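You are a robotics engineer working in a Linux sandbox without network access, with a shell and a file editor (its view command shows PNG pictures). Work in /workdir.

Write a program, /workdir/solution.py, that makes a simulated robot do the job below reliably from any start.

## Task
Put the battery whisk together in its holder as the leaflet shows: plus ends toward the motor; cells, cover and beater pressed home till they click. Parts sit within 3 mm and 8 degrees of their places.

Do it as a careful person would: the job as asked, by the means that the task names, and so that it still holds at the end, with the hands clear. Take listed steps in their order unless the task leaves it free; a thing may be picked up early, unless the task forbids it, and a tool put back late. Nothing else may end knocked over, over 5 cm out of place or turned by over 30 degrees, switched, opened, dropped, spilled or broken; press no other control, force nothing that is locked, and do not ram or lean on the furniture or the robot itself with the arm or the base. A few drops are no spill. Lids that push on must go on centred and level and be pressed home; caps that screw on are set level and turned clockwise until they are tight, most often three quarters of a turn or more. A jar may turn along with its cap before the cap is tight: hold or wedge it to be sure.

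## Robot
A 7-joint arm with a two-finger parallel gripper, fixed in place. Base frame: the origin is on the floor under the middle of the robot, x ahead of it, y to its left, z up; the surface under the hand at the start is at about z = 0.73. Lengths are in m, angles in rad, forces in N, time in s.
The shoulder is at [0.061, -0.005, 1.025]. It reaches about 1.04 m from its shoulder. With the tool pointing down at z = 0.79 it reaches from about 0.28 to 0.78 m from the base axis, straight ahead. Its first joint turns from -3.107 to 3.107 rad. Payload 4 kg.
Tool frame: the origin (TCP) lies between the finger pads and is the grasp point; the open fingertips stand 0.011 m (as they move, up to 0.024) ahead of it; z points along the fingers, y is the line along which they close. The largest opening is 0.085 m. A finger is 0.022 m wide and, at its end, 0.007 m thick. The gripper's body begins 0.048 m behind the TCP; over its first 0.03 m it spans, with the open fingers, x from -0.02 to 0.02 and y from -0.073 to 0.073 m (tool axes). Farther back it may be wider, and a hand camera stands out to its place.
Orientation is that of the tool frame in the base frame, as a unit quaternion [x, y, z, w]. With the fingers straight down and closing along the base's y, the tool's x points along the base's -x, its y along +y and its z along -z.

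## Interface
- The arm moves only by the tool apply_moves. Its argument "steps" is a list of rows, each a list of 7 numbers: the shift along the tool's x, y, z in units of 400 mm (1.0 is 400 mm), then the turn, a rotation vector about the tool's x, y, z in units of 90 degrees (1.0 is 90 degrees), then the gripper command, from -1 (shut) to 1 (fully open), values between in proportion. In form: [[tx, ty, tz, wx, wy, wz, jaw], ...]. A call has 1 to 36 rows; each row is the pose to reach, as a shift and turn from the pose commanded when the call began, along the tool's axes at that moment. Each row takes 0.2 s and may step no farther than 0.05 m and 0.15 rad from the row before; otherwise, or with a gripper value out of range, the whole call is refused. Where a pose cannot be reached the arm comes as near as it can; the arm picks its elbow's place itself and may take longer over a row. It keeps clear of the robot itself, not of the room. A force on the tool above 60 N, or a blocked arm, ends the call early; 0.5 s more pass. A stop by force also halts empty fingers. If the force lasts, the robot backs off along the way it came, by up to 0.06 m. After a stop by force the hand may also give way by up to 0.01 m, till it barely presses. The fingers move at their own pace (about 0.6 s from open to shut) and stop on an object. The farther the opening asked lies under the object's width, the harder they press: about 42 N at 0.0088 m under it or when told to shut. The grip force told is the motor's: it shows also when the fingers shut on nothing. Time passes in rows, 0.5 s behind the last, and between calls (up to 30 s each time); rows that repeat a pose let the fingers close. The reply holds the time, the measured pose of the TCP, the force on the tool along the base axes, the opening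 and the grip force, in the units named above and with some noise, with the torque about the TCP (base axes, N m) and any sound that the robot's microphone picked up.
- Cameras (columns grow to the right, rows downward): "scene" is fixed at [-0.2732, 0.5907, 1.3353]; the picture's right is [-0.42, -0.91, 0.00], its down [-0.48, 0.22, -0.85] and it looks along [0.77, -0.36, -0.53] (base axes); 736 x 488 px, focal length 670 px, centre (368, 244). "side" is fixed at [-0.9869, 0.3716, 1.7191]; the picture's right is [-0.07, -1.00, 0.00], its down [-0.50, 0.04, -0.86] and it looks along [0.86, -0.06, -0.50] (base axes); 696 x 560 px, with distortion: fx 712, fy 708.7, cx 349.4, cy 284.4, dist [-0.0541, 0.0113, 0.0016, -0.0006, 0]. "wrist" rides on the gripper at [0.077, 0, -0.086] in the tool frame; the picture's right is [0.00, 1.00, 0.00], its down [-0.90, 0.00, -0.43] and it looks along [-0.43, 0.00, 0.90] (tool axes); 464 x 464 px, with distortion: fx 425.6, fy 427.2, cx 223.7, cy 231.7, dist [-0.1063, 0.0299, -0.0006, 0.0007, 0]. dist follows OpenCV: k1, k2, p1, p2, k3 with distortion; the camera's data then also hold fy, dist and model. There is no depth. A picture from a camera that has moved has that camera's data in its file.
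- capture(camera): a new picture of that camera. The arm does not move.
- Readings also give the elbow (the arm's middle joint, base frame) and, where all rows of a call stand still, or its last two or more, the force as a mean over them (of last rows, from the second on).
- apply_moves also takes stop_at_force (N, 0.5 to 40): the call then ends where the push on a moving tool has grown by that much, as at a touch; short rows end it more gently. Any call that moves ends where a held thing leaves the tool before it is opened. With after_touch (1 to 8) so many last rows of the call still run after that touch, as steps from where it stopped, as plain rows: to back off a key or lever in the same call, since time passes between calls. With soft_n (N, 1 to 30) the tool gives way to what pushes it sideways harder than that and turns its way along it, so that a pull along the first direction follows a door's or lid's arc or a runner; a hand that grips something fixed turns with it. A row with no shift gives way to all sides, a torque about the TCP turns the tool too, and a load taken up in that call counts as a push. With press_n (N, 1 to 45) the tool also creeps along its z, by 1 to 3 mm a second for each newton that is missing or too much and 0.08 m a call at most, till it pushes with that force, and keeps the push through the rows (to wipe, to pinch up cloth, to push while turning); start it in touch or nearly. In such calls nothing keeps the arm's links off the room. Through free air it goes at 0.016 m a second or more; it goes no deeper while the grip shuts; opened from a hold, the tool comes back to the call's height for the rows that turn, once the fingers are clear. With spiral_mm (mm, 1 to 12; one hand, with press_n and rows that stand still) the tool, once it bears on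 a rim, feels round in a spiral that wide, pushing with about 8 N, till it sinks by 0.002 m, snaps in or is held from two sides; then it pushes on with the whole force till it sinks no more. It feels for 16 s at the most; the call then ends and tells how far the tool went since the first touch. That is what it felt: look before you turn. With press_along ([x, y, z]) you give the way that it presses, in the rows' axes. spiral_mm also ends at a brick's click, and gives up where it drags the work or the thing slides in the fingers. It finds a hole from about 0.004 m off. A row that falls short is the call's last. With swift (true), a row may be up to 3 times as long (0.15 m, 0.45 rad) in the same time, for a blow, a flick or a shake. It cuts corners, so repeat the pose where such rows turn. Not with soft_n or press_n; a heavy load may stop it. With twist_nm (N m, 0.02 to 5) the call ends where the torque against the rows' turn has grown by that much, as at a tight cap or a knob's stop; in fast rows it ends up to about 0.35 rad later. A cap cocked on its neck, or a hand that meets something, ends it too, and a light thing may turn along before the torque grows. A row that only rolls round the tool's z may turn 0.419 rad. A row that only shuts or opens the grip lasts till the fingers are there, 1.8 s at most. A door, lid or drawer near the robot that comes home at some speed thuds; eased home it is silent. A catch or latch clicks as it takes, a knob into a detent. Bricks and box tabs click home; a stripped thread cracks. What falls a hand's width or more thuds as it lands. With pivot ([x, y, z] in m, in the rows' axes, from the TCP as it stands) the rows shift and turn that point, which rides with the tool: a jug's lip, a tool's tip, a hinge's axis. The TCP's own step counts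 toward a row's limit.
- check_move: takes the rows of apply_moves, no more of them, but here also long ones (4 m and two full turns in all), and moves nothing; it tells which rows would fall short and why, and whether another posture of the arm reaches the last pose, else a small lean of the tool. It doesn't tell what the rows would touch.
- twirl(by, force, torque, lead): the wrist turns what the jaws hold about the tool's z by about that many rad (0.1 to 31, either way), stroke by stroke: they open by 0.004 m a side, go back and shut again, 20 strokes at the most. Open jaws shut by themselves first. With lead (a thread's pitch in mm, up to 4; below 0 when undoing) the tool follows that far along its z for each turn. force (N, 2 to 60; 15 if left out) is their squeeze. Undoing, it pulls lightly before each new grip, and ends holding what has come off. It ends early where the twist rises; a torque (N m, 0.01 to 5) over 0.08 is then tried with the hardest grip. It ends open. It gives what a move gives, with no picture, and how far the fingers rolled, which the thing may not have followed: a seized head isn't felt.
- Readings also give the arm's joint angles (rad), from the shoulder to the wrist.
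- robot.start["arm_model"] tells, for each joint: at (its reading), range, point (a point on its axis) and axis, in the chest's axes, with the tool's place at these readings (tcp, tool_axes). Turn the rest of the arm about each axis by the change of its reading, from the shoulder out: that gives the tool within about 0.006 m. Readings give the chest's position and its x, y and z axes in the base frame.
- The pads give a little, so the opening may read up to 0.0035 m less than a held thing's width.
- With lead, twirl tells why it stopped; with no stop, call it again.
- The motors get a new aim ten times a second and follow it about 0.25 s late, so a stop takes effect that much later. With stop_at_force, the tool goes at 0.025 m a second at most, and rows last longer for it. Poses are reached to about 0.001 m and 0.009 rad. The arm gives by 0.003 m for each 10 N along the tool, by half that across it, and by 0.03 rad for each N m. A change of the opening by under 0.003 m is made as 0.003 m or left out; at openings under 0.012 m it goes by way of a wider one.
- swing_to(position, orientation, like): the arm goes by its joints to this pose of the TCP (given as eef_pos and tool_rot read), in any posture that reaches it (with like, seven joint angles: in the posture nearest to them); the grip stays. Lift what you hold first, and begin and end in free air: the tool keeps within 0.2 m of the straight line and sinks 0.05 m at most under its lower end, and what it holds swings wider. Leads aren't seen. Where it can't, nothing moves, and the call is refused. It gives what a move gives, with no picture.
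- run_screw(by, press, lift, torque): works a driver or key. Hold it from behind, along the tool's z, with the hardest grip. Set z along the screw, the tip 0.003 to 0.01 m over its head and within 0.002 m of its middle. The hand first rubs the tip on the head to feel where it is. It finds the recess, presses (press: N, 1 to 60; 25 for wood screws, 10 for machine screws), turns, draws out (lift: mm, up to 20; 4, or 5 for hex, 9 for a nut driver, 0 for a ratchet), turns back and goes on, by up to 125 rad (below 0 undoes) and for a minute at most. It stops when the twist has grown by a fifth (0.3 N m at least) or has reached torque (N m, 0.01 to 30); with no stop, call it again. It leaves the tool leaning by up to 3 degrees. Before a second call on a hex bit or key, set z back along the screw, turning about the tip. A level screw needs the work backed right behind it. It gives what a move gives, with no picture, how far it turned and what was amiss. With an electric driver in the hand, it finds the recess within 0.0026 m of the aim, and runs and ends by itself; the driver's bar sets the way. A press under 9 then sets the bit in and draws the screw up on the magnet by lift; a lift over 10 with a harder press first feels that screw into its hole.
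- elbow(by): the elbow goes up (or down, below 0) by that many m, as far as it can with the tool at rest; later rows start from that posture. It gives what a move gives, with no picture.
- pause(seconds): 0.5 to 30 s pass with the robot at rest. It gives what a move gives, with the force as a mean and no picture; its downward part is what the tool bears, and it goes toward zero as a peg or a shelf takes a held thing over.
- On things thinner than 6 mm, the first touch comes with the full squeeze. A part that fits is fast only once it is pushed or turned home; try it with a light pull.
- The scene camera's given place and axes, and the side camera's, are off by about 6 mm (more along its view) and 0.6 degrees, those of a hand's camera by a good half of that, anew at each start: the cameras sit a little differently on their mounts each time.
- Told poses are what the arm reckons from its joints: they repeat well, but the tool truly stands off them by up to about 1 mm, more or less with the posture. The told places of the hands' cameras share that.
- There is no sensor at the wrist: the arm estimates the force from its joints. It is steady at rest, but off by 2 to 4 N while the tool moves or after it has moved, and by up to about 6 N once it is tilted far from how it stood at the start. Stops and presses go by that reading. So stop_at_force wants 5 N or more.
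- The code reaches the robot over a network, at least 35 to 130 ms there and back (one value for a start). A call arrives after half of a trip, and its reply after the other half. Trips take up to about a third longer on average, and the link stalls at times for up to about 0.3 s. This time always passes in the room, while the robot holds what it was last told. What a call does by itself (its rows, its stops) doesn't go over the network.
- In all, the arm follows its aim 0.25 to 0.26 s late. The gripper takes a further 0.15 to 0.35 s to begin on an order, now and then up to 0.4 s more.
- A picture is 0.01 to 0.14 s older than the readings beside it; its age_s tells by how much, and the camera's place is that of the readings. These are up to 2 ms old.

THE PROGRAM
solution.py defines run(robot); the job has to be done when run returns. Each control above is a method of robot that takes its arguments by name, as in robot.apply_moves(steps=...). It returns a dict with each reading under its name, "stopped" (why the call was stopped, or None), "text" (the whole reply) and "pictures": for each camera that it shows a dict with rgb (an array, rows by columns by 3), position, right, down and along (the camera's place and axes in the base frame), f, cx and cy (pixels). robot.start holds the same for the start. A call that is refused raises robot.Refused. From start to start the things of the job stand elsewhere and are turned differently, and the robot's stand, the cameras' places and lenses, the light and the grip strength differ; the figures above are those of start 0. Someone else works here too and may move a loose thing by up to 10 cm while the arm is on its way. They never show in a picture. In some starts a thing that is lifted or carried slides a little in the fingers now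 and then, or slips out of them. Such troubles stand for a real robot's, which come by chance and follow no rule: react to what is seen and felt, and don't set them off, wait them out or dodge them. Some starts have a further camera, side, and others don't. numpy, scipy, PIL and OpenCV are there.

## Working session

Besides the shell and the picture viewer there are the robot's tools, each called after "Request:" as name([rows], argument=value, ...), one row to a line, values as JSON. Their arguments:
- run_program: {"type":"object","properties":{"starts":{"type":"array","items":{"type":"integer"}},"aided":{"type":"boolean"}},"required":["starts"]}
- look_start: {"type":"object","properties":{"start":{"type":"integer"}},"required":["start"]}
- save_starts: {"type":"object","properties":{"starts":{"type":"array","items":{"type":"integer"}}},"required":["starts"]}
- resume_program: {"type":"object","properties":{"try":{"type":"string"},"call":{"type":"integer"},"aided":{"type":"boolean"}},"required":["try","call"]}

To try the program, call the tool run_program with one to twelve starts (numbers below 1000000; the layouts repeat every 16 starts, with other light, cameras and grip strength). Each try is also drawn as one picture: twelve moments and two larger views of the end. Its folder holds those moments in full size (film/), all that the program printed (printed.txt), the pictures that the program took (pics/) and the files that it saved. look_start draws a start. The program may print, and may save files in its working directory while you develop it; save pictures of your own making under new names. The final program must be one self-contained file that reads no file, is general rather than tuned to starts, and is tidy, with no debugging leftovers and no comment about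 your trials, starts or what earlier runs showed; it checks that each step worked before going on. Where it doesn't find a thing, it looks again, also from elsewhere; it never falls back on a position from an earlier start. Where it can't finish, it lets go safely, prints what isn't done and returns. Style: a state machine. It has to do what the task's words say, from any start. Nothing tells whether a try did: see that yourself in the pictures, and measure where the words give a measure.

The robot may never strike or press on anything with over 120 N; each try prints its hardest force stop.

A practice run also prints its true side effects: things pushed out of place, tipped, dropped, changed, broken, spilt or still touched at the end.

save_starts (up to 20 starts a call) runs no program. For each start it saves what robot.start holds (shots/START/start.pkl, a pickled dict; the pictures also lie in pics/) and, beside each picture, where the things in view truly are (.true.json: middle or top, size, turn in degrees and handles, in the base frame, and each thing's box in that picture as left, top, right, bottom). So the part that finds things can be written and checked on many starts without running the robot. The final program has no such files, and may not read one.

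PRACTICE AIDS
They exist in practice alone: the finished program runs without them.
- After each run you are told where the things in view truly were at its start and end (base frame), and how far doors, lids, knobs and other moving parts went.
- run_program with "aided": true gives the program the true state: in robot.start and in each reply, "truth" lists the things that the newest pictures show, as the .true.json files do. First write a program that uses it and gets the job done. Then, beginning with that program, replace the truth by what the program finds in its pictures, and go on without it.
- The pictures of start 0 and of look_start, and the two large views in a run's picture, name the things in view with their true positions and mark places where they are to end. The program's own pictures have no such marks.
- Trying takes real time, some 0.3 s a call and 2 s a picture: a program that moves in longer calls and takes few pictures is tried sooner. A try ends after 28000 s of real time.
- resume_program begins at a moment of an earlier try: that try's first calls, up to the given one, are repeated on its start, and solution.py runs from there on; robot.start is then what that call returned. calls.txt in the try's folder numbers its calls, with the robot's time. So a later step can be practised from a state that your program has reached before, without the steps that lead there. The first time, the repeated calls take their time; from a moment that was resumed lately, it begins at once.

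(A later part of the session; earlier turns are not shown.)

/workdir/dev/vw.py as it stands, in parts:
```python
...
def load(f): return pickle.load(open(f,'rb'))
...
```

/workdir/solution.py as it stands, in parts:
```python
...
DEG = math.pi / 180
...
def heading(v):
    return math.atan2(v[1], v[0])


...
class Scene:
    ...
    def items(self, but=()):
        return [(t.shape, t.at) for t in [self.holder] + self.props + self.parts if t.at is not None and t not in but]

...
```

View /workdir/runs/022_start84/film.png

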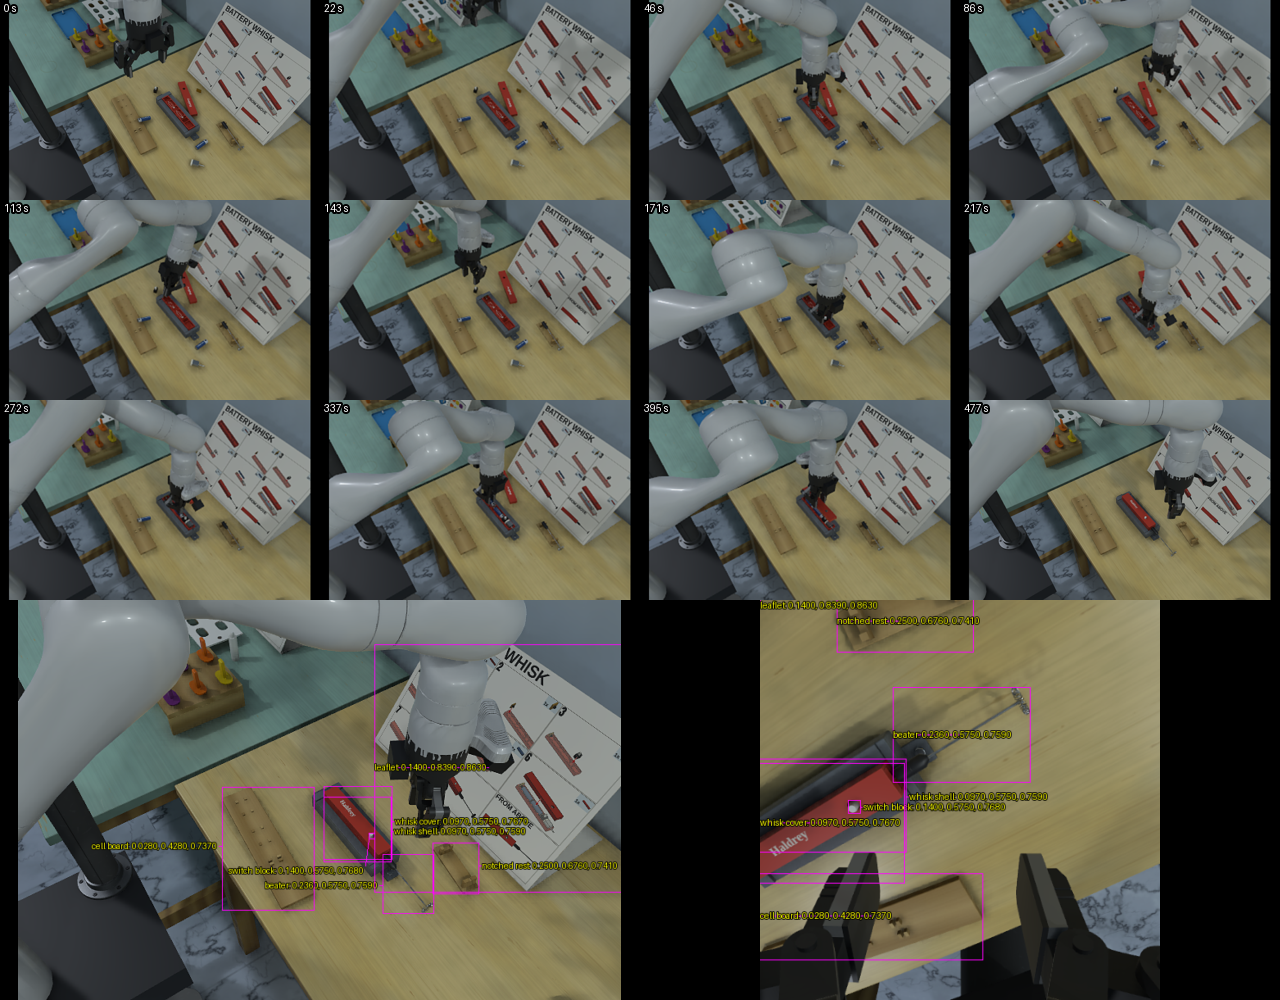

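Request:
run_program(starts=[91,94,80,81,95,93], aided=true)

```text
start 91: the program ran to its end; ended at 408 s after 264 calls; force stops 0; side effects: none; picture: runs/023_start91/film.png
truly, at the start (base frame, m): spring contact middle [0.519, 0.493, 0.738], turned 178.0 degrees; switch block middle [0.366, 0.557, 0.742], turned 63.0 degrees; motor middle [0.415, 0.29, 0.738], turned 130.0 degrees; cell middle [0.293, 0.489, 0.745], turned -23.0 degrees; cell middle [0.236, 0.413, 0.737], turned 7.0 degrees; whisk cover middle [0.523, 0.665, 0.738], turned -107.0 degrees; beater middle [0.529, 0.349, 0.752], turned 170.0 degrees; mill hopper middle [0.47, 0.04, 0.751], turned 90.0 degrees; crank grip middle [0.49, -0.07, 0.749], turned 90.0 degrees; hopper cover middle [0.34, 0.04, 0.741], turned 90.0 degrees; grounds drawer middle [0.33, -0.06, 0.75], turned -90.0 degrees; mill body middle [0.42, -0.2, 0.765], turned -90.0 degrees; leaflet middle [0.689, -0.2, 0.863], turned -90.0 degrees
truly, at the end (base frame, m): spring contact middle [0.426, 0.577, 0.764], turned -90.0 degrees; switch block middle [0.426, 0.461, 0.768], turned 90.0 degrees; motor middle [0.426, 0.43, 0.764], turned 110.0 degrees; cell middle [0.293, 0.489, 0.745], turned -23.0 degrees; cell middle [0.425, 0.495, 0.763], turned -90.0 degrees; whisk cover middle [0.523, 0.665, 0.738], turned -107.0 degrees; beater middle [0.529, 0.349, 0.752], turned 170.0 degrees; leaflet middle [0.704, 0.393, 0.863], turned -90.0 degrees; notched rest middle [0.528, 0.368, 0.741], turned -87.0 degrees; whisk shell middle [0.425, 0.504, 0.759], turned -90.0 degrees; mill hopper middle [0.47, 0.04, 0.751], turned 90.0 degrees; cell board middle [0.31, 0.5, 0.737], turned -90.0 degrees
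Not done: the rear cell is not in place; the cover is not in place; the beater is not in place.
calls 264 t 407.7 shots 54 cpu 58 tries [1, 1, 1, 2, 15, 0, 0] mishaps 14

start 94: the program ran to its end; ended at 513 s after 345 calls; force stops 0; side effects: none; picture: runs/023_start94/film.png
truly, at the start (base frame, m): spring contact middle [0.507, -0.352, 0.738], turned 37.0 degrees; switch block middle [0.563, 0.014, 0.742], turned -156.0 degrees; motor middle [0.638, -0.338, 0.738], turned 72.0 degrees; cell middle [0.65, -0.002, 0.737], turned 113.0 degrees; cell middle [0.507, -0.185, 0.741], turned -11.0 degrees; whisk cover middle [0.768, -0.084, 0.738], turned 73.0 degrees; beater middle [0.791, -0.358, 0.752], turned 176.0 degrees
truly, at the end (base frame, m): spring contact middle [0.674, -0.123, 0.764], turned -90.0 degrees; switch block middle [0.675, -0.239, 0.768], turned 90.0 degrees; motor middle [0.675, -0.271, 0.764], turned 90.0 degrees; cell middle [0.675, -0.205, 0.763], turned -90.0 degrees; cell middle [0.675, -0.154, 0.763], turned -90.0 degrees; whisk cover middle [0.675, -0.196, 0.767], turned -90.0 degrees; beater middle [0.675, -0.334, 0.759], turned 169.0 degrees; whisk shell middle [0.675, -0.196, 0.759], turned -90.0 degrees; notched rest middle [0.788, -0.339, 0.741], turned -81.0 degrees; cell board middle [0.557, -0.184, 0.737], turned -83.0 degrees; leaflet middle [0.926, -0.201, 0.863], turned -91.0 degrees; mill hopper middle [0.72, -0.66, 0.751], turned 90.0 degrees; hopper cover middle [0.59, -0.66, 0.741], turned 90.0 degrees
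The whisk is put together.
calls 345 t 513.2 shots 68 cpu 67 tries [4, 1, 1, 2, 1, 1, 1] mishaps 0

start 80: the program ran to its end; ended at 538 s after 367 calls; force stops 0; side effects: none; picture: runs/023_start80/film.png
truly, at the start (base frame, m): spring contact middle [0.456, 0.53, 0.738], turned -67.0 degrees; switch block middle [0.431, 0.32, 0.736], turned 158.0 degrees; motor middle [0.578, 0.219, 0.738], turned 147.0 degrees; cell middle [0.379, 0.182, 0.737], turned -160.0 degrees; cell middle [0.422, 0.151, 0.737], turned 45.0 degrees; whisk cover middle [0.389, 0.525, 0.738], turned 133.0 degrees; beater middle [0.619, 0.334, 0.752], turned -141.0 degrees; hopper cover middle [0.707, -0.014, 0.741], turned 135.0 degrees; cell board middle [0.357, 0.319, 0.737], turned -47.0 degrees
truly, at the end (base frame, m): spring contact middle [0.388, 0.426, 0.764], turned -45.0 degrees; switch block middle [0.47, 0.343, 0.768], turned -45.0 degrees; motor middle [0.492, 0.321, 0.764], turned 135.0 degrees; cell middle [0.445, 0.367, 0.763], turned -45.0 degrees; cell middle [0.409, 0.403, 0.763], turned -45.0 degrees; whisk cover middle [0.439, 0.374, 0.767], turned -45.0 degrees; beater middle [0.537, 0.276, 0.76], turned 130.0 degrees; notched rest middle [0.604, 0.346, 0.741], turned -38.0 degrees; whisk shell middle [0.439, 0.374, 0.759], turned -45.0 degrees; cell board middle [0.357, 0.319, 0.737], turned -47.0 degrees; leaflet middle [0.596, 0.582, 0.863], turned -43.0 degrees; mill hopper middle [0.799, 0.078, 0.751], turned 135.0 degrees; hopper cover middle [0.707, -0.014, 0.741], turned 135.0 degrees
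The whisk is put together.
calls 367 t 537.7 shots 66 cpu 72 tries [1, 3, 1, 1, 1, 1, 1] mishaps 0

start 81: the program ran to its end; ended at 505 s after 358 calls; force stops 0; side effects: none; picture: runs/023_start81/film.png
truly, at the start (base frame, m): spring contact middle [0.501, 0.28, 0.738], turned 76.0 degrees; switch block middle [0.673, 0.292, 0.742], turned 148.0 degrees; motor middle [0.594, 0.178, 0.738], turned 176.0 degrees; cell middle [0.457, 0.565, 0.737], turned 66.0 degrees; cell middle [0.687, 0.113, 0.737], turned -5.0 degrees; whisk cover middle [0.476, 0.48, 0.738], turned 131.0 degrees; beater middle [0.703, 0.435, 0.752], turned -134.0 degrees
truly, at the end (base frame, m): spring contact middle [0.529, 0.496, 0.764], turned -45.0 degrees; switch block middle [0.611, 0.414, 0.768], turned -45.0 degrees; motor middle [0.633, 0.392, 0.764], turned 135.0 degrees; cell middle [0.587, 0.438, 0.763], turned -45.0 degrees; cell middle [0.551, 0.474, 0.763], turned -45.0 degrees; whisk cover middle [0.58, 0.445, 0.767], turned -45.0 degrees; beater middle [0.678, 0.347, 0.76], turned -156.0 degrees; whisk shell middle [0.58, 0.445, 0.759], turned -45.0 degrees; notched rest middle [0.687, 0.445, 0.741], turned -31.0 degrees; cell board middle [0.502, 0.361, 0.737], turned -45.0 degrees; leaflet middle [0.823, 0.528, 0.863], turned -49.0 degrees; mill hopper middle [0.94, 0.148, 0.751], turned 135.0 degrees; hopper cover middle [0.849, 0.057, 0.741], turned 135.0 degrees
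The whisk is put together.
calls 358 t 505.4 shots 68 cpu 67 tries [3, 1, 1, 1, 1, 1, 1] mishaps 0

start 95: the program ran to its end; ended at 458 s after 322 calls; force stops 0; side effects: none; picture: runs/023_start95/film.png
truly, at the start (base frame, m): spring contact middle [0.464, 0.469, 0.738], turned -148.0 degrees; switch block middle [0.356, 0.339, 0.742], turned -178.0 degrees; motor middle [0.688, 0.246, 0.738], turned 157.0 degrees; cell middle [0.448, 0.403, 0.742], turned -118.0 degrees; cell middle [0.599, 0.136, 0.737], turned 130.0 degrees; whisk cover middle [0.568, 0.522, 0.738], turned -33.0 degrees; beater middle [0.737, 0.348, 0.752], turned -148.0 degrees; lolly stick middle [0.163, 0.587, 0.789], turned -45.0 degrees; lolly stick middle [0.205, 0.629, 0.789], turned -45.0 degrees; lolly stick middle [0.247, 0.672, 0.789], turned -45.0 degrees; cell board middle [0.502, 0.29, 0.737], turned -45.0 degrees; slotted block middle [0.173, 0.661, 0.759], turned -45.0 degrees; lolly stick middle [0.099, 0.651, 0.789], turned -45.0 degrees; whisk shell middle [0.581, 0.374, 0.759], turned -45.0 degrees; lolly stick middle [0.141, 0.693, 0.789], turned -45.0 degrees; lolly stick middle [0.184, 0.735, 0.789], turned -45.0 degrees
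truly, at the end (base frame, m): spring contact middle [0.53, 0.426, 0.764], turned -45.0 degrees; switch block middle [0.611, 0.342, 0.768], turned 135.0 degrees; motor middle [0.633, 0.32, 0.764], turned 135.0 degrees; cell middle [0.587, 0.367, 0.763], turned -45.0 degrees; cell middle [0.551, 0.404, 0.763], turned -45.0 degrees; whisk cover middle [0.58, 0.374, 0.767], turned -45.0 degrees; beater middle [0.678, 0.275, 0.76], turned -160.0 degrees; notched rest middle [0.723, 0.361, 0.741], turned -45.0 degrees; whisk shell middle [0.58, 0.374, 0.759], turned -45.0 degrees; cell board middle [0.502, 0.29, 0.737], turned -45.0 degrees; leaflet middle [0.834, 0.481, 0.863], turned -44.0 degrees; hopper cover middle [0.849, -0.014, 0.741], turned 135.0 degrees
The whisk is put together.
calls 322 t 458.3 shots 59 cpu 64 tries [2, 1, 1, 1, 1, 1, 1] mishaps 1

start 93: the program ran to its end; ended at 472 s after 316 calls; force stops 0; side effects: none; picture: runs/023_start93/film.png
truly, at the start (base frame, m): spring contact middle [0.524, 0.525, 0.738], turned 147.0 degrees; switch block middle [0.472, 0.236, 0.742], turned -100.0 degrees; motor middle [0.606, 0.306, 0.738], turned 152.0 degrees; cell middle [0.345, 0.337, 0.737], turned -16.0 degrees; cell middle [0.641, 0.192, 0.737], turned 67.0 degrees; whisk cover middle [0.462, 0.597, 0.739], turned 57.0 degrees; beater middle [0.588, 0.46, 0.752], turned -145.0 degrees; cell board middle [0.431, 0.361, 0.737], turned -45.0 degrees; lolly stick middle [0.092, 0.658, 0.789], turned -45.0 degrees; whisk shell middle [0.51, 0.445, 0.759], turned -45.0 degrees; lolly stick middle [0.134, 0.7, 0.789], turned -45.0 degrees; lolly stick middle [0.177, 0.742, 0.789], turned -45.0 degrees
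truly, at the end (base frame, m): spring contact middle [0.458, 0.496, 0.764], turned -45.0 degrees; switch block middle [0.54, 0.413, 0.768], turned 135.0 degrees; motor middle [0.563, 0.392, 0.764], turned 136.0 degrees; cell middle [0.516, 0.438, 0.763], turned -45.0 degrees; cell middle [0.48, 0.474, 0.763], turned -46.0 degrees; whisk cover middle [0.51, 0.445, 0.767], turned -45.0 degrees; beater middle [0.609, 0.347, 0.76], turned 174.0 degrees; whisk shell middle [0.51, 0.445, 0.759], turned -45.0 degrees; notched rest middle [0.573, 0.473, 0.741], turned -42.0 degrees; cell board middle [0.431, 0.361, 0.737], turned -45.0 degrees; leaflet middle [0.749, 0.586, 0.863], turned -45.0 degrees; mill hopper middle [0.87, 0.148, 0.751], turned 135.0 degrees; hopper cover middle [0.778, 0.057, 0.741], turned 135.0 degrees
The whisk is put together.
calls 316 t 471.8 shots 57 cpu 57 tries [1, 1, 1, 1, 1, 1, 1] mishaps 0
```

```bash
cd /workdir && cut -c1-250 runs/023_start91/log.txt | grep -v "^   each\|^   ends" | head -150
```

```text
#0 s0 FIND_HOLDER None
   #2 swing_to None None  [0.5446, -0.005, 1.1203] [0.1, 0.3, -0.2] [0.007, 0.415, 0.031, 1.091, -0.009, 1.634, -1.494]
#6 s2 SURVEY None
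#30 s10 TAKE_STOCK None
#30 s10 CALIBRATE None
#43 s14 TAKE_STOCK None
#43 s14 CHOOSE None
#43 s14 LOCATE spring contact
   fit 2.15 rival 2.02 at [ 10.7  96.4 -18.5] up [-0.  0.  1.] yaw -92
   offset [86.1 96.4 -26.5 | -0.3 -0.1 -92.2]
#50 s16 GRIP spring contact
   plan ('cost 1.28 width 3 open 19 lean 8', [1.2, 0.0, 28.7], None, 'graze', 'bite 1.00')
   hover [0.5 -0.3 0.0 | -0.0 0.0 -0.0]
   arrived True [-0.4 -0.3 1.4 | 0.0 -0.1 -0.4]
   gap (0.0032, 29.4, array([1.5, 0.6, 0.7]))
#58 s17 SEAT spring contact
   load 1.88 [-0.2 -0.0 -0.0 | 0.0 0.3 -0.0] 1.42 [-4.7 -0.1 8.1 | 0.0 3.7 -0.0] 1.74 [-0.2 -0.0 -0.0 | 0.8 0.3 -0.0] gap 0.0032
   shell [-0.0 0.7 0.0 | -0.0 0.0 -0.0]
   sink 0.009 True [0.1 0.0 -0.4 | 0.1 0.3 -0.1] [-1.2  0.9 -0.1]
   sink 0.0035 True [-0.3 0.3 0.3 | -0.3 -0.3 -0.0] [1. 0. 1.]
   sink 0 True [-0.3 0.2 0.5 | -0.3 -0.3 -0.0] [-0.69  0.41  2.5 ]
#69 s18 CHECK spring contact
   fit 1.63 rival 1.35 at [-75.7   0.4   8. ] up [0. 0. 1.] yaw -0
   offset [-0.3 0.4 0.0 | -0.3 0.2 -0.0]
#76 s20 CHOOSE spring contact
#76 s20 LOCATE switch block
   fit 1.75 rival 0.19 at [-53.8 -58.9 -16.8] up [0. 0. 1.] yaw 153
   offset [-97.5 -58.9 -23.8 | -0.5 0.3 -27.4]
#82 s22 GRIP switch block
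   plan ('cost 1.64 width 20 open 29 lean 0', [6.2, 0.0, 25.5], None, '', 'bite 0.71')
   hover [0.1 -0.1 -0.0 | -0.0 0.0 -0.1]
   arrived True [-0.6 -0.7 -0.1 | -0.1 -0.4 -0.2]
   gap (0.0199, 31.2, array([2.6, 0.5, 1.2]))
#90 s23 SEAT switch block
   load 2.10 [-0.5 0.0 0.1 | -0.0 -2.1 0.0] 1.10 [-8.1 0.0 13.2 | -0.0 3.3 0.0] gap 0.0199
   shell [0.1 0.1 -0.0 | 0.0 0.0 0.0]
   sink 0.009 True [-0.0 0.1 0.5 | 0.2 -0.1 -0.0] [0.31 0.41 2.2 ]
   sink 0.0035 True [-0.4 0.0 -0.6 | -0.1 0.4 -0.0] [ 0.1 -0.3 -0.3]
   sink 0 True [-0.1 0.2 1.4 | 0.2 0.5 -0.0] [0.41 0.02 3.9 ]
#104 s24 CHECK switch block
   fit 1.86 rival 1.34 at [43.2  0.7  8.1] up [0.02 0.02 1.  ] yaw 0
   offset [-0.5 0.7 1.1 | 0.7 -0.8 0.4]
#111 s26 CHOOSE switch block
#111 s26 LOCATE motor
   fit 1.87 rival 1.54 at [205.3 -14.2 -19. ] up [-0.  0. -1.] yaw 29
   offset [140.1 -14.2 -26.5 | -0.2 0.2 28.6]
#117 s28 GRIP motor
   plan ('cost 0.00 width 20 open 36 lean 0', [0.0, 0.0, 20.9], None, '', 'bite 1.00')
   hover [-0.1 0.0 -0.0 | 0.0 0.0 0.4]
   arrived True [0.0 0.3 0.4 | -0.1 0.1 0.1]
   gap (0.0203, 30.5, array([-0.1, -0.4,  1.5]))
#125 s29 SEAT motor
   load 1.75 [-0.4 0.1 -0.2 | 0.0 1.0 0.0] 1.34 [-3.0 0.2 3.3 | 0.0 1.9 -0.0] gap 0.0203
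   shell [0.4 -0.0 0.0 | 0.0 0.0 0.0]
   sink 0.009 True [0.1 0.1 0.4 | 0.1 -0.2 -0.1] [-0.2  -0.29  1.3 ]
   sink 0.0035 True [-0.1 0.2 -0.2 | 0.1 -0.2 -0.1] [ 0.6 -0.2  1. ]
#135 s30 CHECK motor
   fit 1.81 rival 1.46 at [64.9  0.5  7.5] up [-0. -0.  1.] yaw 0
   offset [-0.3 0.5 0.0 | -0.3 0.2 0.1]
#142 s32 CHOOSE motor
#142 s32 LOCATE front cell
   fit 1.93 rival 1.37 at [  90.6 -188.8  -18.4] up [ 0.    0.81 -0.59] yaw 98
   offset [81.8 -188.8 -25.5 | -0.0 0.4 97.7]
#148 s34 GRIP front cell
   plan ('cost 0.01 width 14 open 30 lean 4', [0.0, 0.0, 21.1], None, '', 'bite 1.00')
#152 s35 LOCATE front cell
   #156 elbow None None REACH [0.2513, 0.4089, 0.8271] [-0.2, 1.0, -1.9] [0.908, 0.642, -0.339, 1.787, 0.297, 0.764, 1.873]
   fit 1.87 rival 1.39 at [  44.6 -183.4  -18.3] up [-0. -0. -1.] yaw 142
   offset [35.8 -183.4 -25.4 | 0.0 0.1 141.6]
#160 s37 GRIP front cell
   plan ('cost 0.32 width 14 open 30 lean 0', [0.0, 0.0, 21.1], None, '', 'bite 1.00')
   hover [-1.0 -0.3 -0.0 | 0.0 -0.0 0.5]
   arrived True [0.4 0.2 -0.1 | -0.4 -0.3 0.2]
   gap (0.0136, 29.4, array([ 0.6, -0.1,  0.1]))
#168 s38 SEAT front cell
   load 1.62 [-1.2 0.0 -0.3 | 0.0 -0.7 -0.0] 1.23 [-8.2 -0.0 8.1 | 0.0 -7.4 -0.0] gap 0.0136
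   shell [-1.1 0.3 0.1 | -0.0 -0.0 -0.0]
   sink 0.009 True [0.2 0.5 -0.0 | 0.1 0.1 -0.1] [0.1  1.1  0.19]
   sink 0.0035 True [-0.3 -1.0 0.8 | 0.1 0.1 0.4] [ 1.   -0.49  1.3 ]
#181 s39 PRESS front cell
   press (20, array([-1.4, -3. ,  6.7]), np.float64(-0.0005011731433807176), [])
   #187 apply_moves None snap  [0.425, 0.4948, 0.7929] [-3.7, -7.2, 19.7] [1.018, 0.962, 0.176, 1.164, -0.166, 1.023, 0.74]
   press (30, array([-3.7, -7.2, 19.7]), np.float64(-0.0008011731433806846), ['snap'])
   press ('end', array([-3.7, -7.2, 19.7]), np.float64(-0.0008011731433806846), [])
#188 s39 CHECK front cell
   fit 1.78 rival 1.00 at [9.4 0.5 8.8] up [-0.02 -0.    1.  ] yaw -0
   offset [0.6 0.5 1.7 | -0.0 1.3 -0.1]
#196 s41 CHOOSE front cell
#196 s41 LOCATE rear cell
   #200 apply_moves stopped in row 9: the held thing left the tool; the commanded pose is now the measured one None  [0.6389, 0.3386, 0.8302] [-6.0, -0.1, 1.7] [0.672, 1.045, 0.419, 0.883, -0.403, 1.237, 0.209]
   MISHAP ['locate', 'examine', 'looks_at', 'look_at', 'travel', 'go', 'follow']
#200 s42 RECOVER rear cell
#201 s42 CHOOSE rear cell
#201 s42 LOCATE rear cell
   #205 apply_moves stopped in row 8: the held thing left the tool; the commanded pose is now the measured one None  [0.6396, 0.3341, 0.8348] [-6.8, 0.3, 3.1] [0.684, 1.03, 0.429, 0.906, -0.387, 1.22, 0.279]
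   MISHAP ['locate', 'examine', 'looks_at', 'look_at', 'travel', 'go', 'follow']
#205 s43 RECOVER rear cell
#206 s43 CHOOSE rear cell
#206 s43 LOCATE rear cell
   #210 apply_moves stopped in row 7: the held thing left the tool; the commanded pose is now the measured one None  [0.6402, 0.3386, 0.8313] [-4.9, -1.5, 4.0] [0.693, 1.04, 0.45, 0.904, -0.417, 1.215, 0.187]
   MISHAP ['locate', 'examine', 'looks_at', 'look_at', 'travel', 'go', 'follow']
#210 s44 RECOVER rear cell
#211 s44 CHOOSE rear cell
#211 s44 LOCATE rear cell
   #215 apply_moves stopped in row 7: the held thing left the tool; the commanded pose is now the measured one None  [0.6405, 0.3364, 0.831] [-5.4, -0.9, 2.5] [0.696, 1.04, 0.464, 0.906, -0.422, 1.218, 0.194]
   MISHAP ['locate', 'examine', 'looks_at', 'look_at', 'travel', 'go', 'follow']
#215 s45 RECOVER rear cell
#216 s45 CHOOSE rear cell
#216 s45 LOCATE rear cell
   #220 apply_moves stopped in row 7: the held thing left the tool; the commanded pose is now the measured one None  [0.6447, 0.3376, 0.8353] [-6.1, 0.4, 2.0] [0.691, 1.04, 0.454, 0.888, -0.41, 1.225, 0.154]
   MISHAP ['locate', 'examine', 'looks_at', 'look_at', 'travel', 'go', 'follow']
#220 s46 RECOVER rear cell
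#221 s46 CHOOSE rear cell
#221 s46 LOCATE rear cell
   #225 apply_moves stopped in row 7: the held thing left the tool; the commanded pose is now the measured one None  [0.6406, 0.3364, 0.8325] [-4.7, 1.4, 4.5] [0.684, 1.037, 0.428, 0.897, -0.386, 1.22, 0.202]
   MISHAP ['locate', 'examine', 'looks_at', 'look_at', 'travel', 'go', 'follow']
#225 s47 RECOVER rear cell
#226 s47 CHOOSE rear cell
#226 s47 LOCATE rear cell
   #230 apply_moves stopped in row 7: the held thing left the tool; the commanded pose is now the measured one None  [0.6418, 0.3375, 0.8323] [-5.3, -0.6, 1.8] [0.675, 1.04, 0.412, 0.888, -0.379, 1.223, 0.168]
   MISHAP ['locate', 'examine', 'looks_at', 'look_at', 'travel', 'go', 'follow']
#230 s48 RECOVER rear cell
#231 s48 CHOOSE rear cell
#231 s48 LOCATE rear cell
   #235 apply_moves stopped in row 7: the held thing left the tool; the commanded pose is now the measured one None  [0.661, 0.3782, 0.8552] [-5.5, -1.3, 3.1] [0.817, 0.995, 0.632, 1.028, -0.639, 1.03, -1.119]
   MISHAP ['locate', 'examine', 'looks_at', 'look_at', 'travel', 'go', 'follow']
#235 s49 RECOVER rear cell
#236 s49 CHOOSE rear cell
#236 s49 LOCATE rear cell
   #237 apply_moves stopped in row 4: the arm was blocked (hand on something outside); the commanded pose is now the measured one None  [0.6694, 0.3709, 0.8704] [-4.3, -2.6, 3.1] [0.731, 1.0, 0.539, 0.904, -0.55, 1.138, -0.78]
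   MISHAP ['locate', 'examine', 'looks_at', 'look_at', 'travel']
#237 s49 RECOVER rear cell
#238 s49 CHOOSE rear cell
#238 s49 LOCATE rear cell
   #242 apply_moves stopped in row 6: the held thing left the tool; the commanded pose is now the measured one None  [0.6525, 0.3416, 0.8395] [-3.9, 2.0, 4.2] [0.67, 1.033, 0.393, 0.876, -0.349, 1.199, 0.056]
   MISHAP ['locate', 'examine', 'looks_at', 'look_at', 'travel', 'go', 'follow']
#242 s50 RECOVER rear cell
#243 s50 CHOOSE rear cell
#243 s50 LOCATE rear cell
   #247 apply_moves stopped in row 8: the held thing left the tool; the commanded pose is now the measured one None  [0.6406, 0.3376, 0.8334] [-8.3, 0.7, 3.8] [0.663, 1.021, 0.354, 0.913, -0.316, 1.19, 0.199]
   MISHAP ['locate', 'examine', 'looks_at', 'look_at', 'travel', 'go', 'follow']
#247 s51 RECOVER rear cell
#248 s51 CHOOSE rear cell
#248 s51 LOCATE rear cell
   #252 apply_moves stopped in row 7: the held thing left the tool; the commanded pose is now the measured one None  [0.6409, 0.3379, 0.8317] [-4.2, -0.7, 3.2] [0.654, 1.033, 0.347, 0.89, -0.314, 1.21, 0.136]
   MISHAP ['locate', 'examine', 'looks_at', 'look_at', 'travel', 'go', 'follow']
#252 s52 RECOVER rear cell
#253 s52 CHOOSE rear cell
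#253 s52 LOCATE rear cell
   #257 apply_moves stopped in row 7: the held thing left the tool; the commanded pose is now the measured one None  [0.6415, 0.3369, 0.8322] [-6.3, 1.1, 1.7] [0.649, 1.03, 0.337, 0.892, -0.305, 1.206, 0.131]
```

View /workdir/runs/023_start91/film.png

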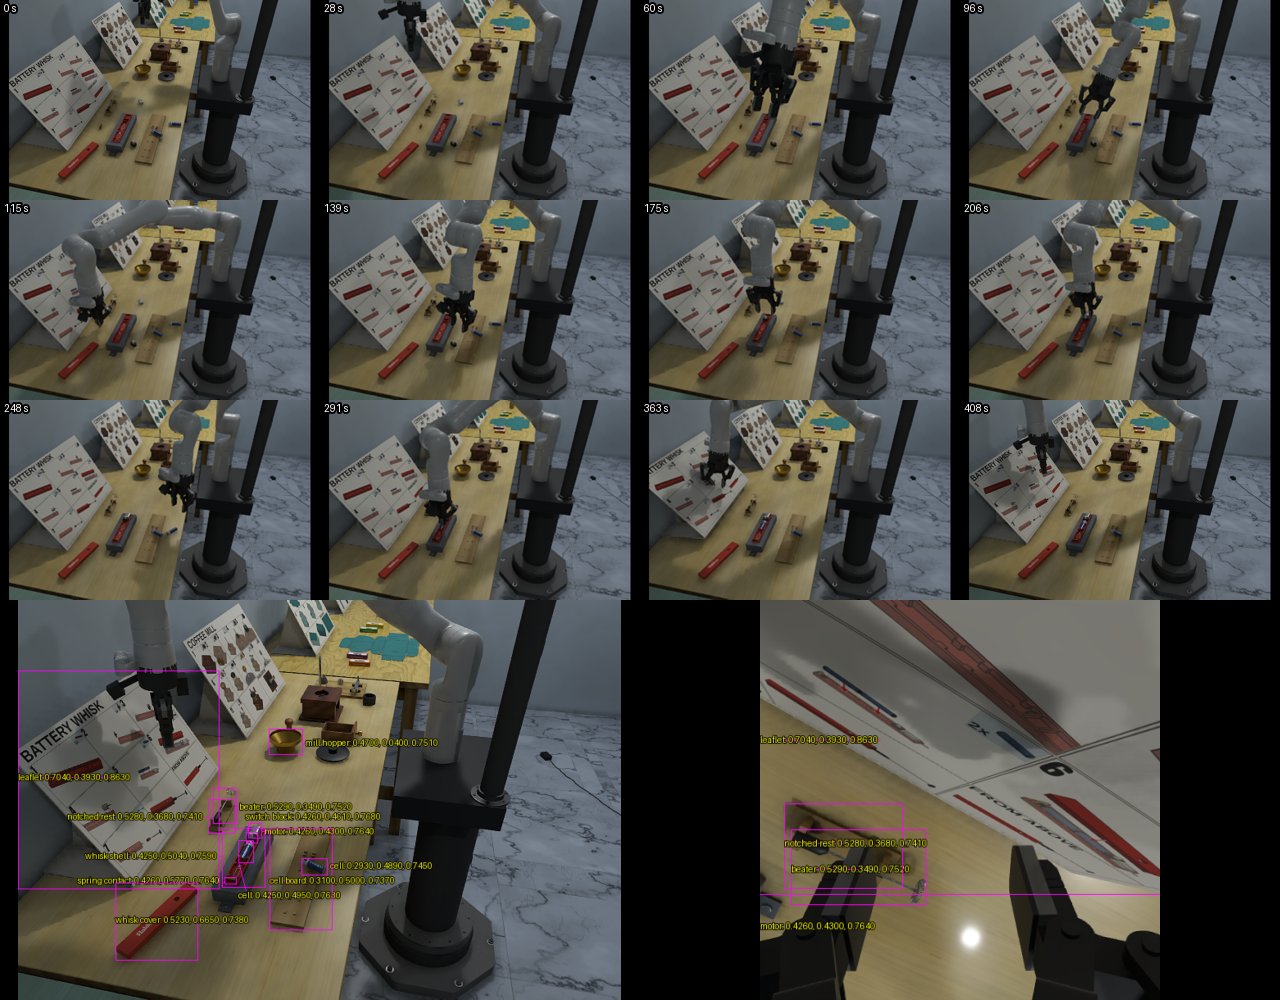

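```bash
cd /workdir && cat > /tmp/a.py <<'E'
import pickle, numpy as np
from solution import *
d = pickle.load(open('runs/023_start91/data.pkl','rb'))
s = d['shots'][14]
for k,v in s['things'].items():
    print(k, None if v is None else (v[:3,3].round(3), round(heading(v[:3,0])/DEG)))
for i,s in enumerate(d['shots']):
    for t in s['truth']:
        if t['name']=='motor' : print(i, s['tag'], s['part'], {k:v for k,v in t.items() if k not in('box',)})
E
cat py; cat dev/shots.py; ./py /tmp/a.py 2>&1 | cut -c1-250
```

```text
#!/bin/bash
PYTHONPATH=$PYTHONPATH:/workdir/dev exec python3 "$@"
"""shots.py cols run:indices ...  overlays the believed things (green) and the fit (cyan)"""
from w2 import *
SH={t.name:t.shape for sc in [Scene(whisk_parts())] for t in [sc.holder]+sc.props+sc.parts}
def draw(s,size=464,k=1,plain=False,text=''):
    v=View(s['pic'],s['mount'],s['gap']); items=[]
    at=s.get('fit'); 
    if size==464: items=[(SH[n],T) for n,T in s['things'].items() if T is not None and not (n==s['part'] and (at is not None or s['held'] is not None))]
    if at is None and s['part']: at=s['things'][s['part']]
    if at is not None: items.append((SH[s['part']],at))
    return overlay(v,[] if plain else items,size,k,at[:3,3] if at is not None and size<464 else v.eye+v.camera[:3,2],text)
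if __name__=='__main__':
    ims=[]; cols,size,k=(list(map(int,sys.argv[1].split(',')))+[464,1])[:3]
    for spec in sys.argv[2:]:
        run,idx=spec.split(':'); d=load(glob.glob(f'/workdir/runs/{run.replace("_","_start")}/data.pkl')[0])
        for i in eval(f'[{idx}]'): ims.append(draw(d['shots'][abs(i)],size,k,i<0,f"{run} {i} {d['shots'][abs(i)]['tag']}"))
    grid(ims,cols,'o')
holder (array([0.42, 0.5 , 0.76]), -90)
leaflet None
cell board (array([0.31, 0.5 , 0.73]), -90)
notched rest (array([0.53, 0.37, 0.73]), -88)
spring contact (array([0.52, 0.49, 0.74]), 180)
switch block (array([0.37, 0.56, 0.74]), -113)
motor (array([0.41, 0.3 , 0.74]), -58)
front cell (array([0.23, 0.41, 0.74]), 7)
rear cell (array([0.7 , 0.34, 0.74]), 91)
cover (array([0.52, 0.67, 0.74]), 73)
beater (array([0.53, 0.39, 0.75]), -87)
0 find_holder None {'name': 'motor', 'centre': [0.415, 0.29, 0.738], 'size': [0.015, 0.02, 0.044], 'yaw': 130.0, 'tilt': 90, 'foot_top_z': [0.73, 0.745]}
1 find_holder None {'name': 'motor', 'centre': [0.415, 0.29, 0.738], 'size': [0.015, 0.02, 0.044], 'yaw': 130.0, 'tilt': 90, 'foot_top_z': [0.73, 0.745]}
2 survey None {'name': 'motor', 'centre': [0.415, 0.29, 0.738], 'size': [0.015, 0.02, 0.044], 'yaw': 130.0, 'tilt': 90, 'foot_top_z': [0.73, 0.745]}
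3 survey None {'name': 'motor', 'centre': [0.415, 0.29, 0.738], 'size': [0.015, 0.02, 0.044], 'yaw': 130.0, 'tilt': 90, 'foot_top_z': [0.73, 0.745]}
4 survey None {'name': 'motor', 'centre': [0.415, 0.29, 0.738], 'size': [0.015, 0.02, 0.044], 'yaw': 130.0, 'tilt': 90, 'foot_top_z': [0.73, 0.745]}
5 survey None {'name': 'motor', 'centre': [0.415, 0.29, 0.738], 'size': [0.015, 0.02, 0.044], 'yaw': 130.0, 'tilt': 90, 'foot_top_z': [0.73, 0.745]}
6 survey None {'name': 'motor', 'centre': [0.415, 0.29, 0.738], 'size': [0.015, 0.02, 0.044], 'yaw': 130.0, 'tilt': 90, 'foot_top_z': [0.73, 0.745]}
7 survey None {'name': 'motor', 'centre': [0.415, 0.29, 0.738], 'size': [0.015, 0.02, 0.044], 'yaw': 130.0, 'tilt': 90, 'foot_top_z': [0.73, 0.745]}
8 survey None {'name': 'motor', 'centre': [0.415, 0.29, 0.738], 'size': [0.015, 0.02, 0.044], 'yaw': 130.0, 'tilt': 90, 'foot_top_z': [0.73, 0.745]}
9 survey None {'name': 'motor', 'centre': [0.415, 0.29, 0.738], 'size': [0.015, 0.02, 0.044], 'yaw': 130.0, 'tilt': 90, 'foot_top_z': [0.73, 0.745]}
10 calibrate None {'name': 'motor', 'centre': [0.415, 0.29, 0.738], 'size': [0.015, 0.02, 0.044], 'yaw': 130.0, 'tilt': 90, 'foot_top_z': [0.73, 0.745]}
11 calibrate None {'name': 'motor', 'centre': [0.415, 0.29, 0.738], 'size': [0.015, 0.02, 0.044], 'yaw': 130.0, 'tilt': 90, 'foot_top_z': [0.73, 0.745]}
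12 calibrate None {'name': 'motor', 'centre': [0.415, 0.29, 0.738], 'size': [0.015, 0.02, 0.044], 'yaw': 130.0, 'tilt': 90, 'foot_top_z': [0.73, 0.745]}
13 calibrate None {'name': 'motor', 'centre': [0.415, 0.29, 0.738], 'size': [0.015, 0.02, 0.044], 'yaw': 130.0, 'tilt': 90, 'foot_top_z': [0.73, 0.745]}
14 locate spring contact {'name': 'motor', 'centre': [0.415, 0.29, 0.738], 'size': [0.015, 0.02, 0.044], 'yaw': 130.0, 'tilt': 90, 'foot_top_z': [0.73, 0.745]}
15 locate spring contact {'name': 'motor', 'centre': [0.415, 0.29, 0.738], 'size': [0.015, 0.02, 0.044], 'yaw': 130.0, 'tilt': 90, 'foot_top_z': [0.73, 0.745]}
16 grip spring contact {'name': 'motor', 'centre': [0.415, 0.29, 0.738], 'size': [0.015, 0.02, 0.044], 'yaw': 130.0, 'tilt': 90, 'foot_top_z': [0.73, 0.745]}
17 seat spring contact {'name': 'motor', 'centre': [0.415, 0.29, 0.738], 'size': [0.015, 0.02, 0.044], 'yaw': 130.0, 'tilt': 90, 'foot_top_z': [0.73, 0.745]}
18 check spring contact {'name': 'motor', 'centre': [0.415, 0.29, 0.738], 'size': [0.015, 0.02, 0.044], 'yaw': 130.0, 'tilt': 90, 'foot_top_z': [0.73, 0.745]}
19 check spring contact {'name': 'motor', 'centre': [0.415, 0.29, 0.738], 'size': [0.015, 0.02, 0.044], 'yaw': 130.0, 'tilt': 90, 'foot_top_z': [0.73, 0.745]}
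20 locate switch block {'name': 'motor', 'centre': [0.415, 0.29, 0.738], 'size': [0.015, 0.02, 0.044], 'yaw': 130.0, 'tilt': 90, 'foot_top_z': [0.73, 0.745]}
21 locate switch block {'name': 'motor', 'centre': [0.415, 0.29, 0.738], 'size': [0.015, 0.02, 0.044], 'yaw': 130.0, 'tilt': 90, 'foot_top_z': [0.73, 0.745]}
22 grip switch block {'name': 'motor', 'centre': [0.415, 0.29, 0.738], 'size': [0.015, 0.02, 0.044], 'yaw': 130.0, 'tilt': 90, 'foot_top_z': [0.73, 0.745]}
23 seat switch block {'name': 'motor', 'centre': [0.415, 0.29, 0.738], 'size': [0.015, 0.02, 0.044], 'yaw': 130.0, 'tilt': 90, 'foot_top_z': [0.73, 0.745]}
24 check switch block {'name': 'motor', 'centre': [0.415, 0.29, 0.738], 'size': [0.015, 0.02, 0.044], 'yaw': 130.0, 'tilt': 90, 'foot_top_z': [0.73, 0.745]}
25 check switch block {'name': 'motor', 'centre': [0.415, 0.29, 0.738], 'size': [0.015, 0.02, 0.044], 'yaw': 130.0, 'tilt': 90, 'foot_top_z': [0.73, 0.745]}
26 locate motor {'name': 'motor', 'centre': [0.415, 0.29, 0.738], 'size': [0.015, 0.02, 0.044], 'yaw': 130.0, 'tilt': 90, 'foot_top_z': [0.73, 0.745]}
27 locate motor {'name': 'motor', 'centre': [0.415, 0.29, 0.738], 'size': [0.015, 0.02, 0.044], 'yaw': 130.0, 'tilt': 90, 'foot_top_z': [0.73, 0.745]}
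28 grip motor {'name': 'motor', 'centre': [0.415, 0.29, 0.738], 'size': [0.015, 0.02, 0.044], 'yaw': 130.0, 'tilt': 90, 'foot_top_z': [0.73, 0.745]}
29 seat motor {'name': 'motor', 'centre': [0.425, 0.428, 0.786], 'size': [0.015, 0.02, 0.044], 'yaw': -4.0, 'tilt': 90, 'foot_top_z': [0.778, 0.795]}
30 check motor {'name': 'motor', 'centre': [0.426, 0.43, 0.764], 'size': [0.015, 0.02, 0.044], 'yaw': 114.0, 'tilt': 90, 'foot_top_z': [0.756, 0.771]}
31 check motor {'name': 'motor', 'centre': [0.426, 0.43, 0.764], 'size': [0.015, 0.02, 0.044], 'yaw': 114.0, 'tilt': 90, 'foot_top_z': [0.756, 0.771]}
32 locate front cell {'name': 'motor', 'centre': [0.426, 0.43, 0.764], 'size': [0.015, 0.02, 0.044], 'yaw': 114.0, 'tilt': 90, 'foot_top_z': [0.756, 0.771]}
33 locate front cell {'name': 'motor', 'centre': [0.426, 0.43, 0.764], 'size': [0.015, 0.02, 0.044], 'yaw': 114.0, 'tilt': 90, 'foot_top_z': [0.756, 0.771]}
34 grip front cell {'name': 'motor', 'centre': [0.426, 0.43, 0.764], 'size': [0.015, 0.02, 0.044], 'yaw': 114.0, 'tilt': 90, 'foot_top_z': [0.756, 0.771]}
35 locate front cell {'name': 'motor', 'centre': [0.426, 0.43, 0.764], 'size': [0.015, 0.02, 0.044], 'yaw': 114.0, 'tilt': 90, 'foot_top_z': [0.756, 0.771]}
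36 locate front cell {'name': 'motor', 'centre': [0.426, 0.43, 0.764], 'size': [0.015, 0.02, 0.044], 'yaw': 114.0, 'tilt': 90, 'foot_top_z': [0.756, 0.771]}
37 grip front cell {'name': 'motor', 'centre': [0.426, 0.43, 0.764], 'size': [0.015, 0.02, 0.044], 'yaw': 114.0, 'tilt': 90, 'foot_top_z': [0.756, 0.771]}
38 seat front cell {'name': 'motor', 'centre': [0.426, 0.43, 0.764], 'size': [0.015, 0.02, 0.044], 'yaw': 114.0, 'tilt': 90, 'foot_top_z': [0.756, 0.771]}
39 check front cell {'name': 'motor', 'centre': [0.426, 0.43, 0.764], 'size': [0.015, 0.02, 0.044], 'yaw': 100.0, 'tilt': 90, 'foot_top_z': [0.756, 0.771]}
40 check front cell {'name': 'motor', 'centre': [0.426, 0.43, 0.764], 'size': [0.015, 0.02, 0.044], 'yaw': 100.0, 'tilt': 90, 'foot_top_z': [0.756, 0.771]}
41 locate rear cell {'name': 'motor', 'centre': [0.426, 0.43, 0.764], 'size': [0.015, 0.02, 0.044], 'yaw': 110.0, 'tilt': 90, 'foot_top_z': [0.756, 0.771]}
42 locate rear cell {'name': 'motor', 'centre': [0.426, 0.43, 0.764], 'size': [0.015, 0.02, 0.044], 'yaw': 110.0, 'tilt': 90, 'foot_top_z': [0.756, 0.771]}
43 locate rear cell {'name': 'motor', 'centre': [0.426, 0.43, 0.764], 'size': [0.015, 0.02, 0.044], 'yaw': 110.0, 'tilt': 90, 'foot_top_z': [0.756, 0.771]}
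44 locate rear cell {'name': 'motor', 'centre': [0.426, 0.43, 0.764], 'size': [0.015, 0.02, 0.044], 'yaw': 110.0, 'tilt': 90, 'foot_top_z': [0.756, 0.771]}
45 locate rear cell {'name': 'motor', 'centre': [0.426, 0.43, 0.764], 'size': [0.015, 0.02, 0.044], 'yaw': 110.0, 'tilt': 90, 'foot_top_z': [0.756, 0.771]}
46 locate rear cell {'name': 'motor', 'centre': [0.426, 0.43, 0.764], 'size': [0.015, 0.02, 0.044], 'yaw': 110.0, 'tilt': 90, 'foot_top_z': [0.756, 0.771]}
47 locate rear cell {'name': 'motor', 'centre': [0.426, 0.43, 0.764], 'size': [0.015, 0.02, 0.044], 'yaw': 110.0, 'tilt': 90, 'foot_top_z': [0.756, 0.771]}
48 locate rear cell {'name': 'motor', 'centre': [0.426, 0.43, 0.764], 'size': [0.015, 0.02, 0.044], 'yaw': 110.0, 'tilt': 90, 'foot_top_z': [0.756, 0.771]}
49 locate rear cell {'name': 'motor', 'centre': [0.426, 0.43, 0.764], 'size': [0.015, 0.02, 0.044], 'yaw': 110.0, 'tilt': 90, 'foot_top_z': [0.756, 0.771]}
50 locate rear cell {'name': 'motor', 'centre': [0.426, 0.43, 0.764], 'size': [0.015, 0.02, 0.044], 'yaw': 110.0, 'tilt': 90, 'foot_top_z': [0.756, 0.771]}
51 locate rear cell {'name': 'motor', 'centre': [0.426, 0.43, 0.764], 'size': [0.015, 0.02, 0.044], 'yaw': 110.0, 'tilt': 90, 'foot_top_z': [0.756, 0.771]}
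52 locate rear cell {'name': 'motor', 'centre': [0.426, 0.43, 0.764], 'size': [0.015, 0.02, 0.044], 'yaw': 110.0, 'tilt': 90, 'foot_top_z': [0.756, 0.771]}
53 locate rear cell {'name': 'motor', 'centre': [0.426, 0.43, 0.764], 'size': [0.015, 0.02, 0.044], 'yaw': 110.0, 'tilt': 90, 'foot_top_z': [0.756, 0.771]}
```

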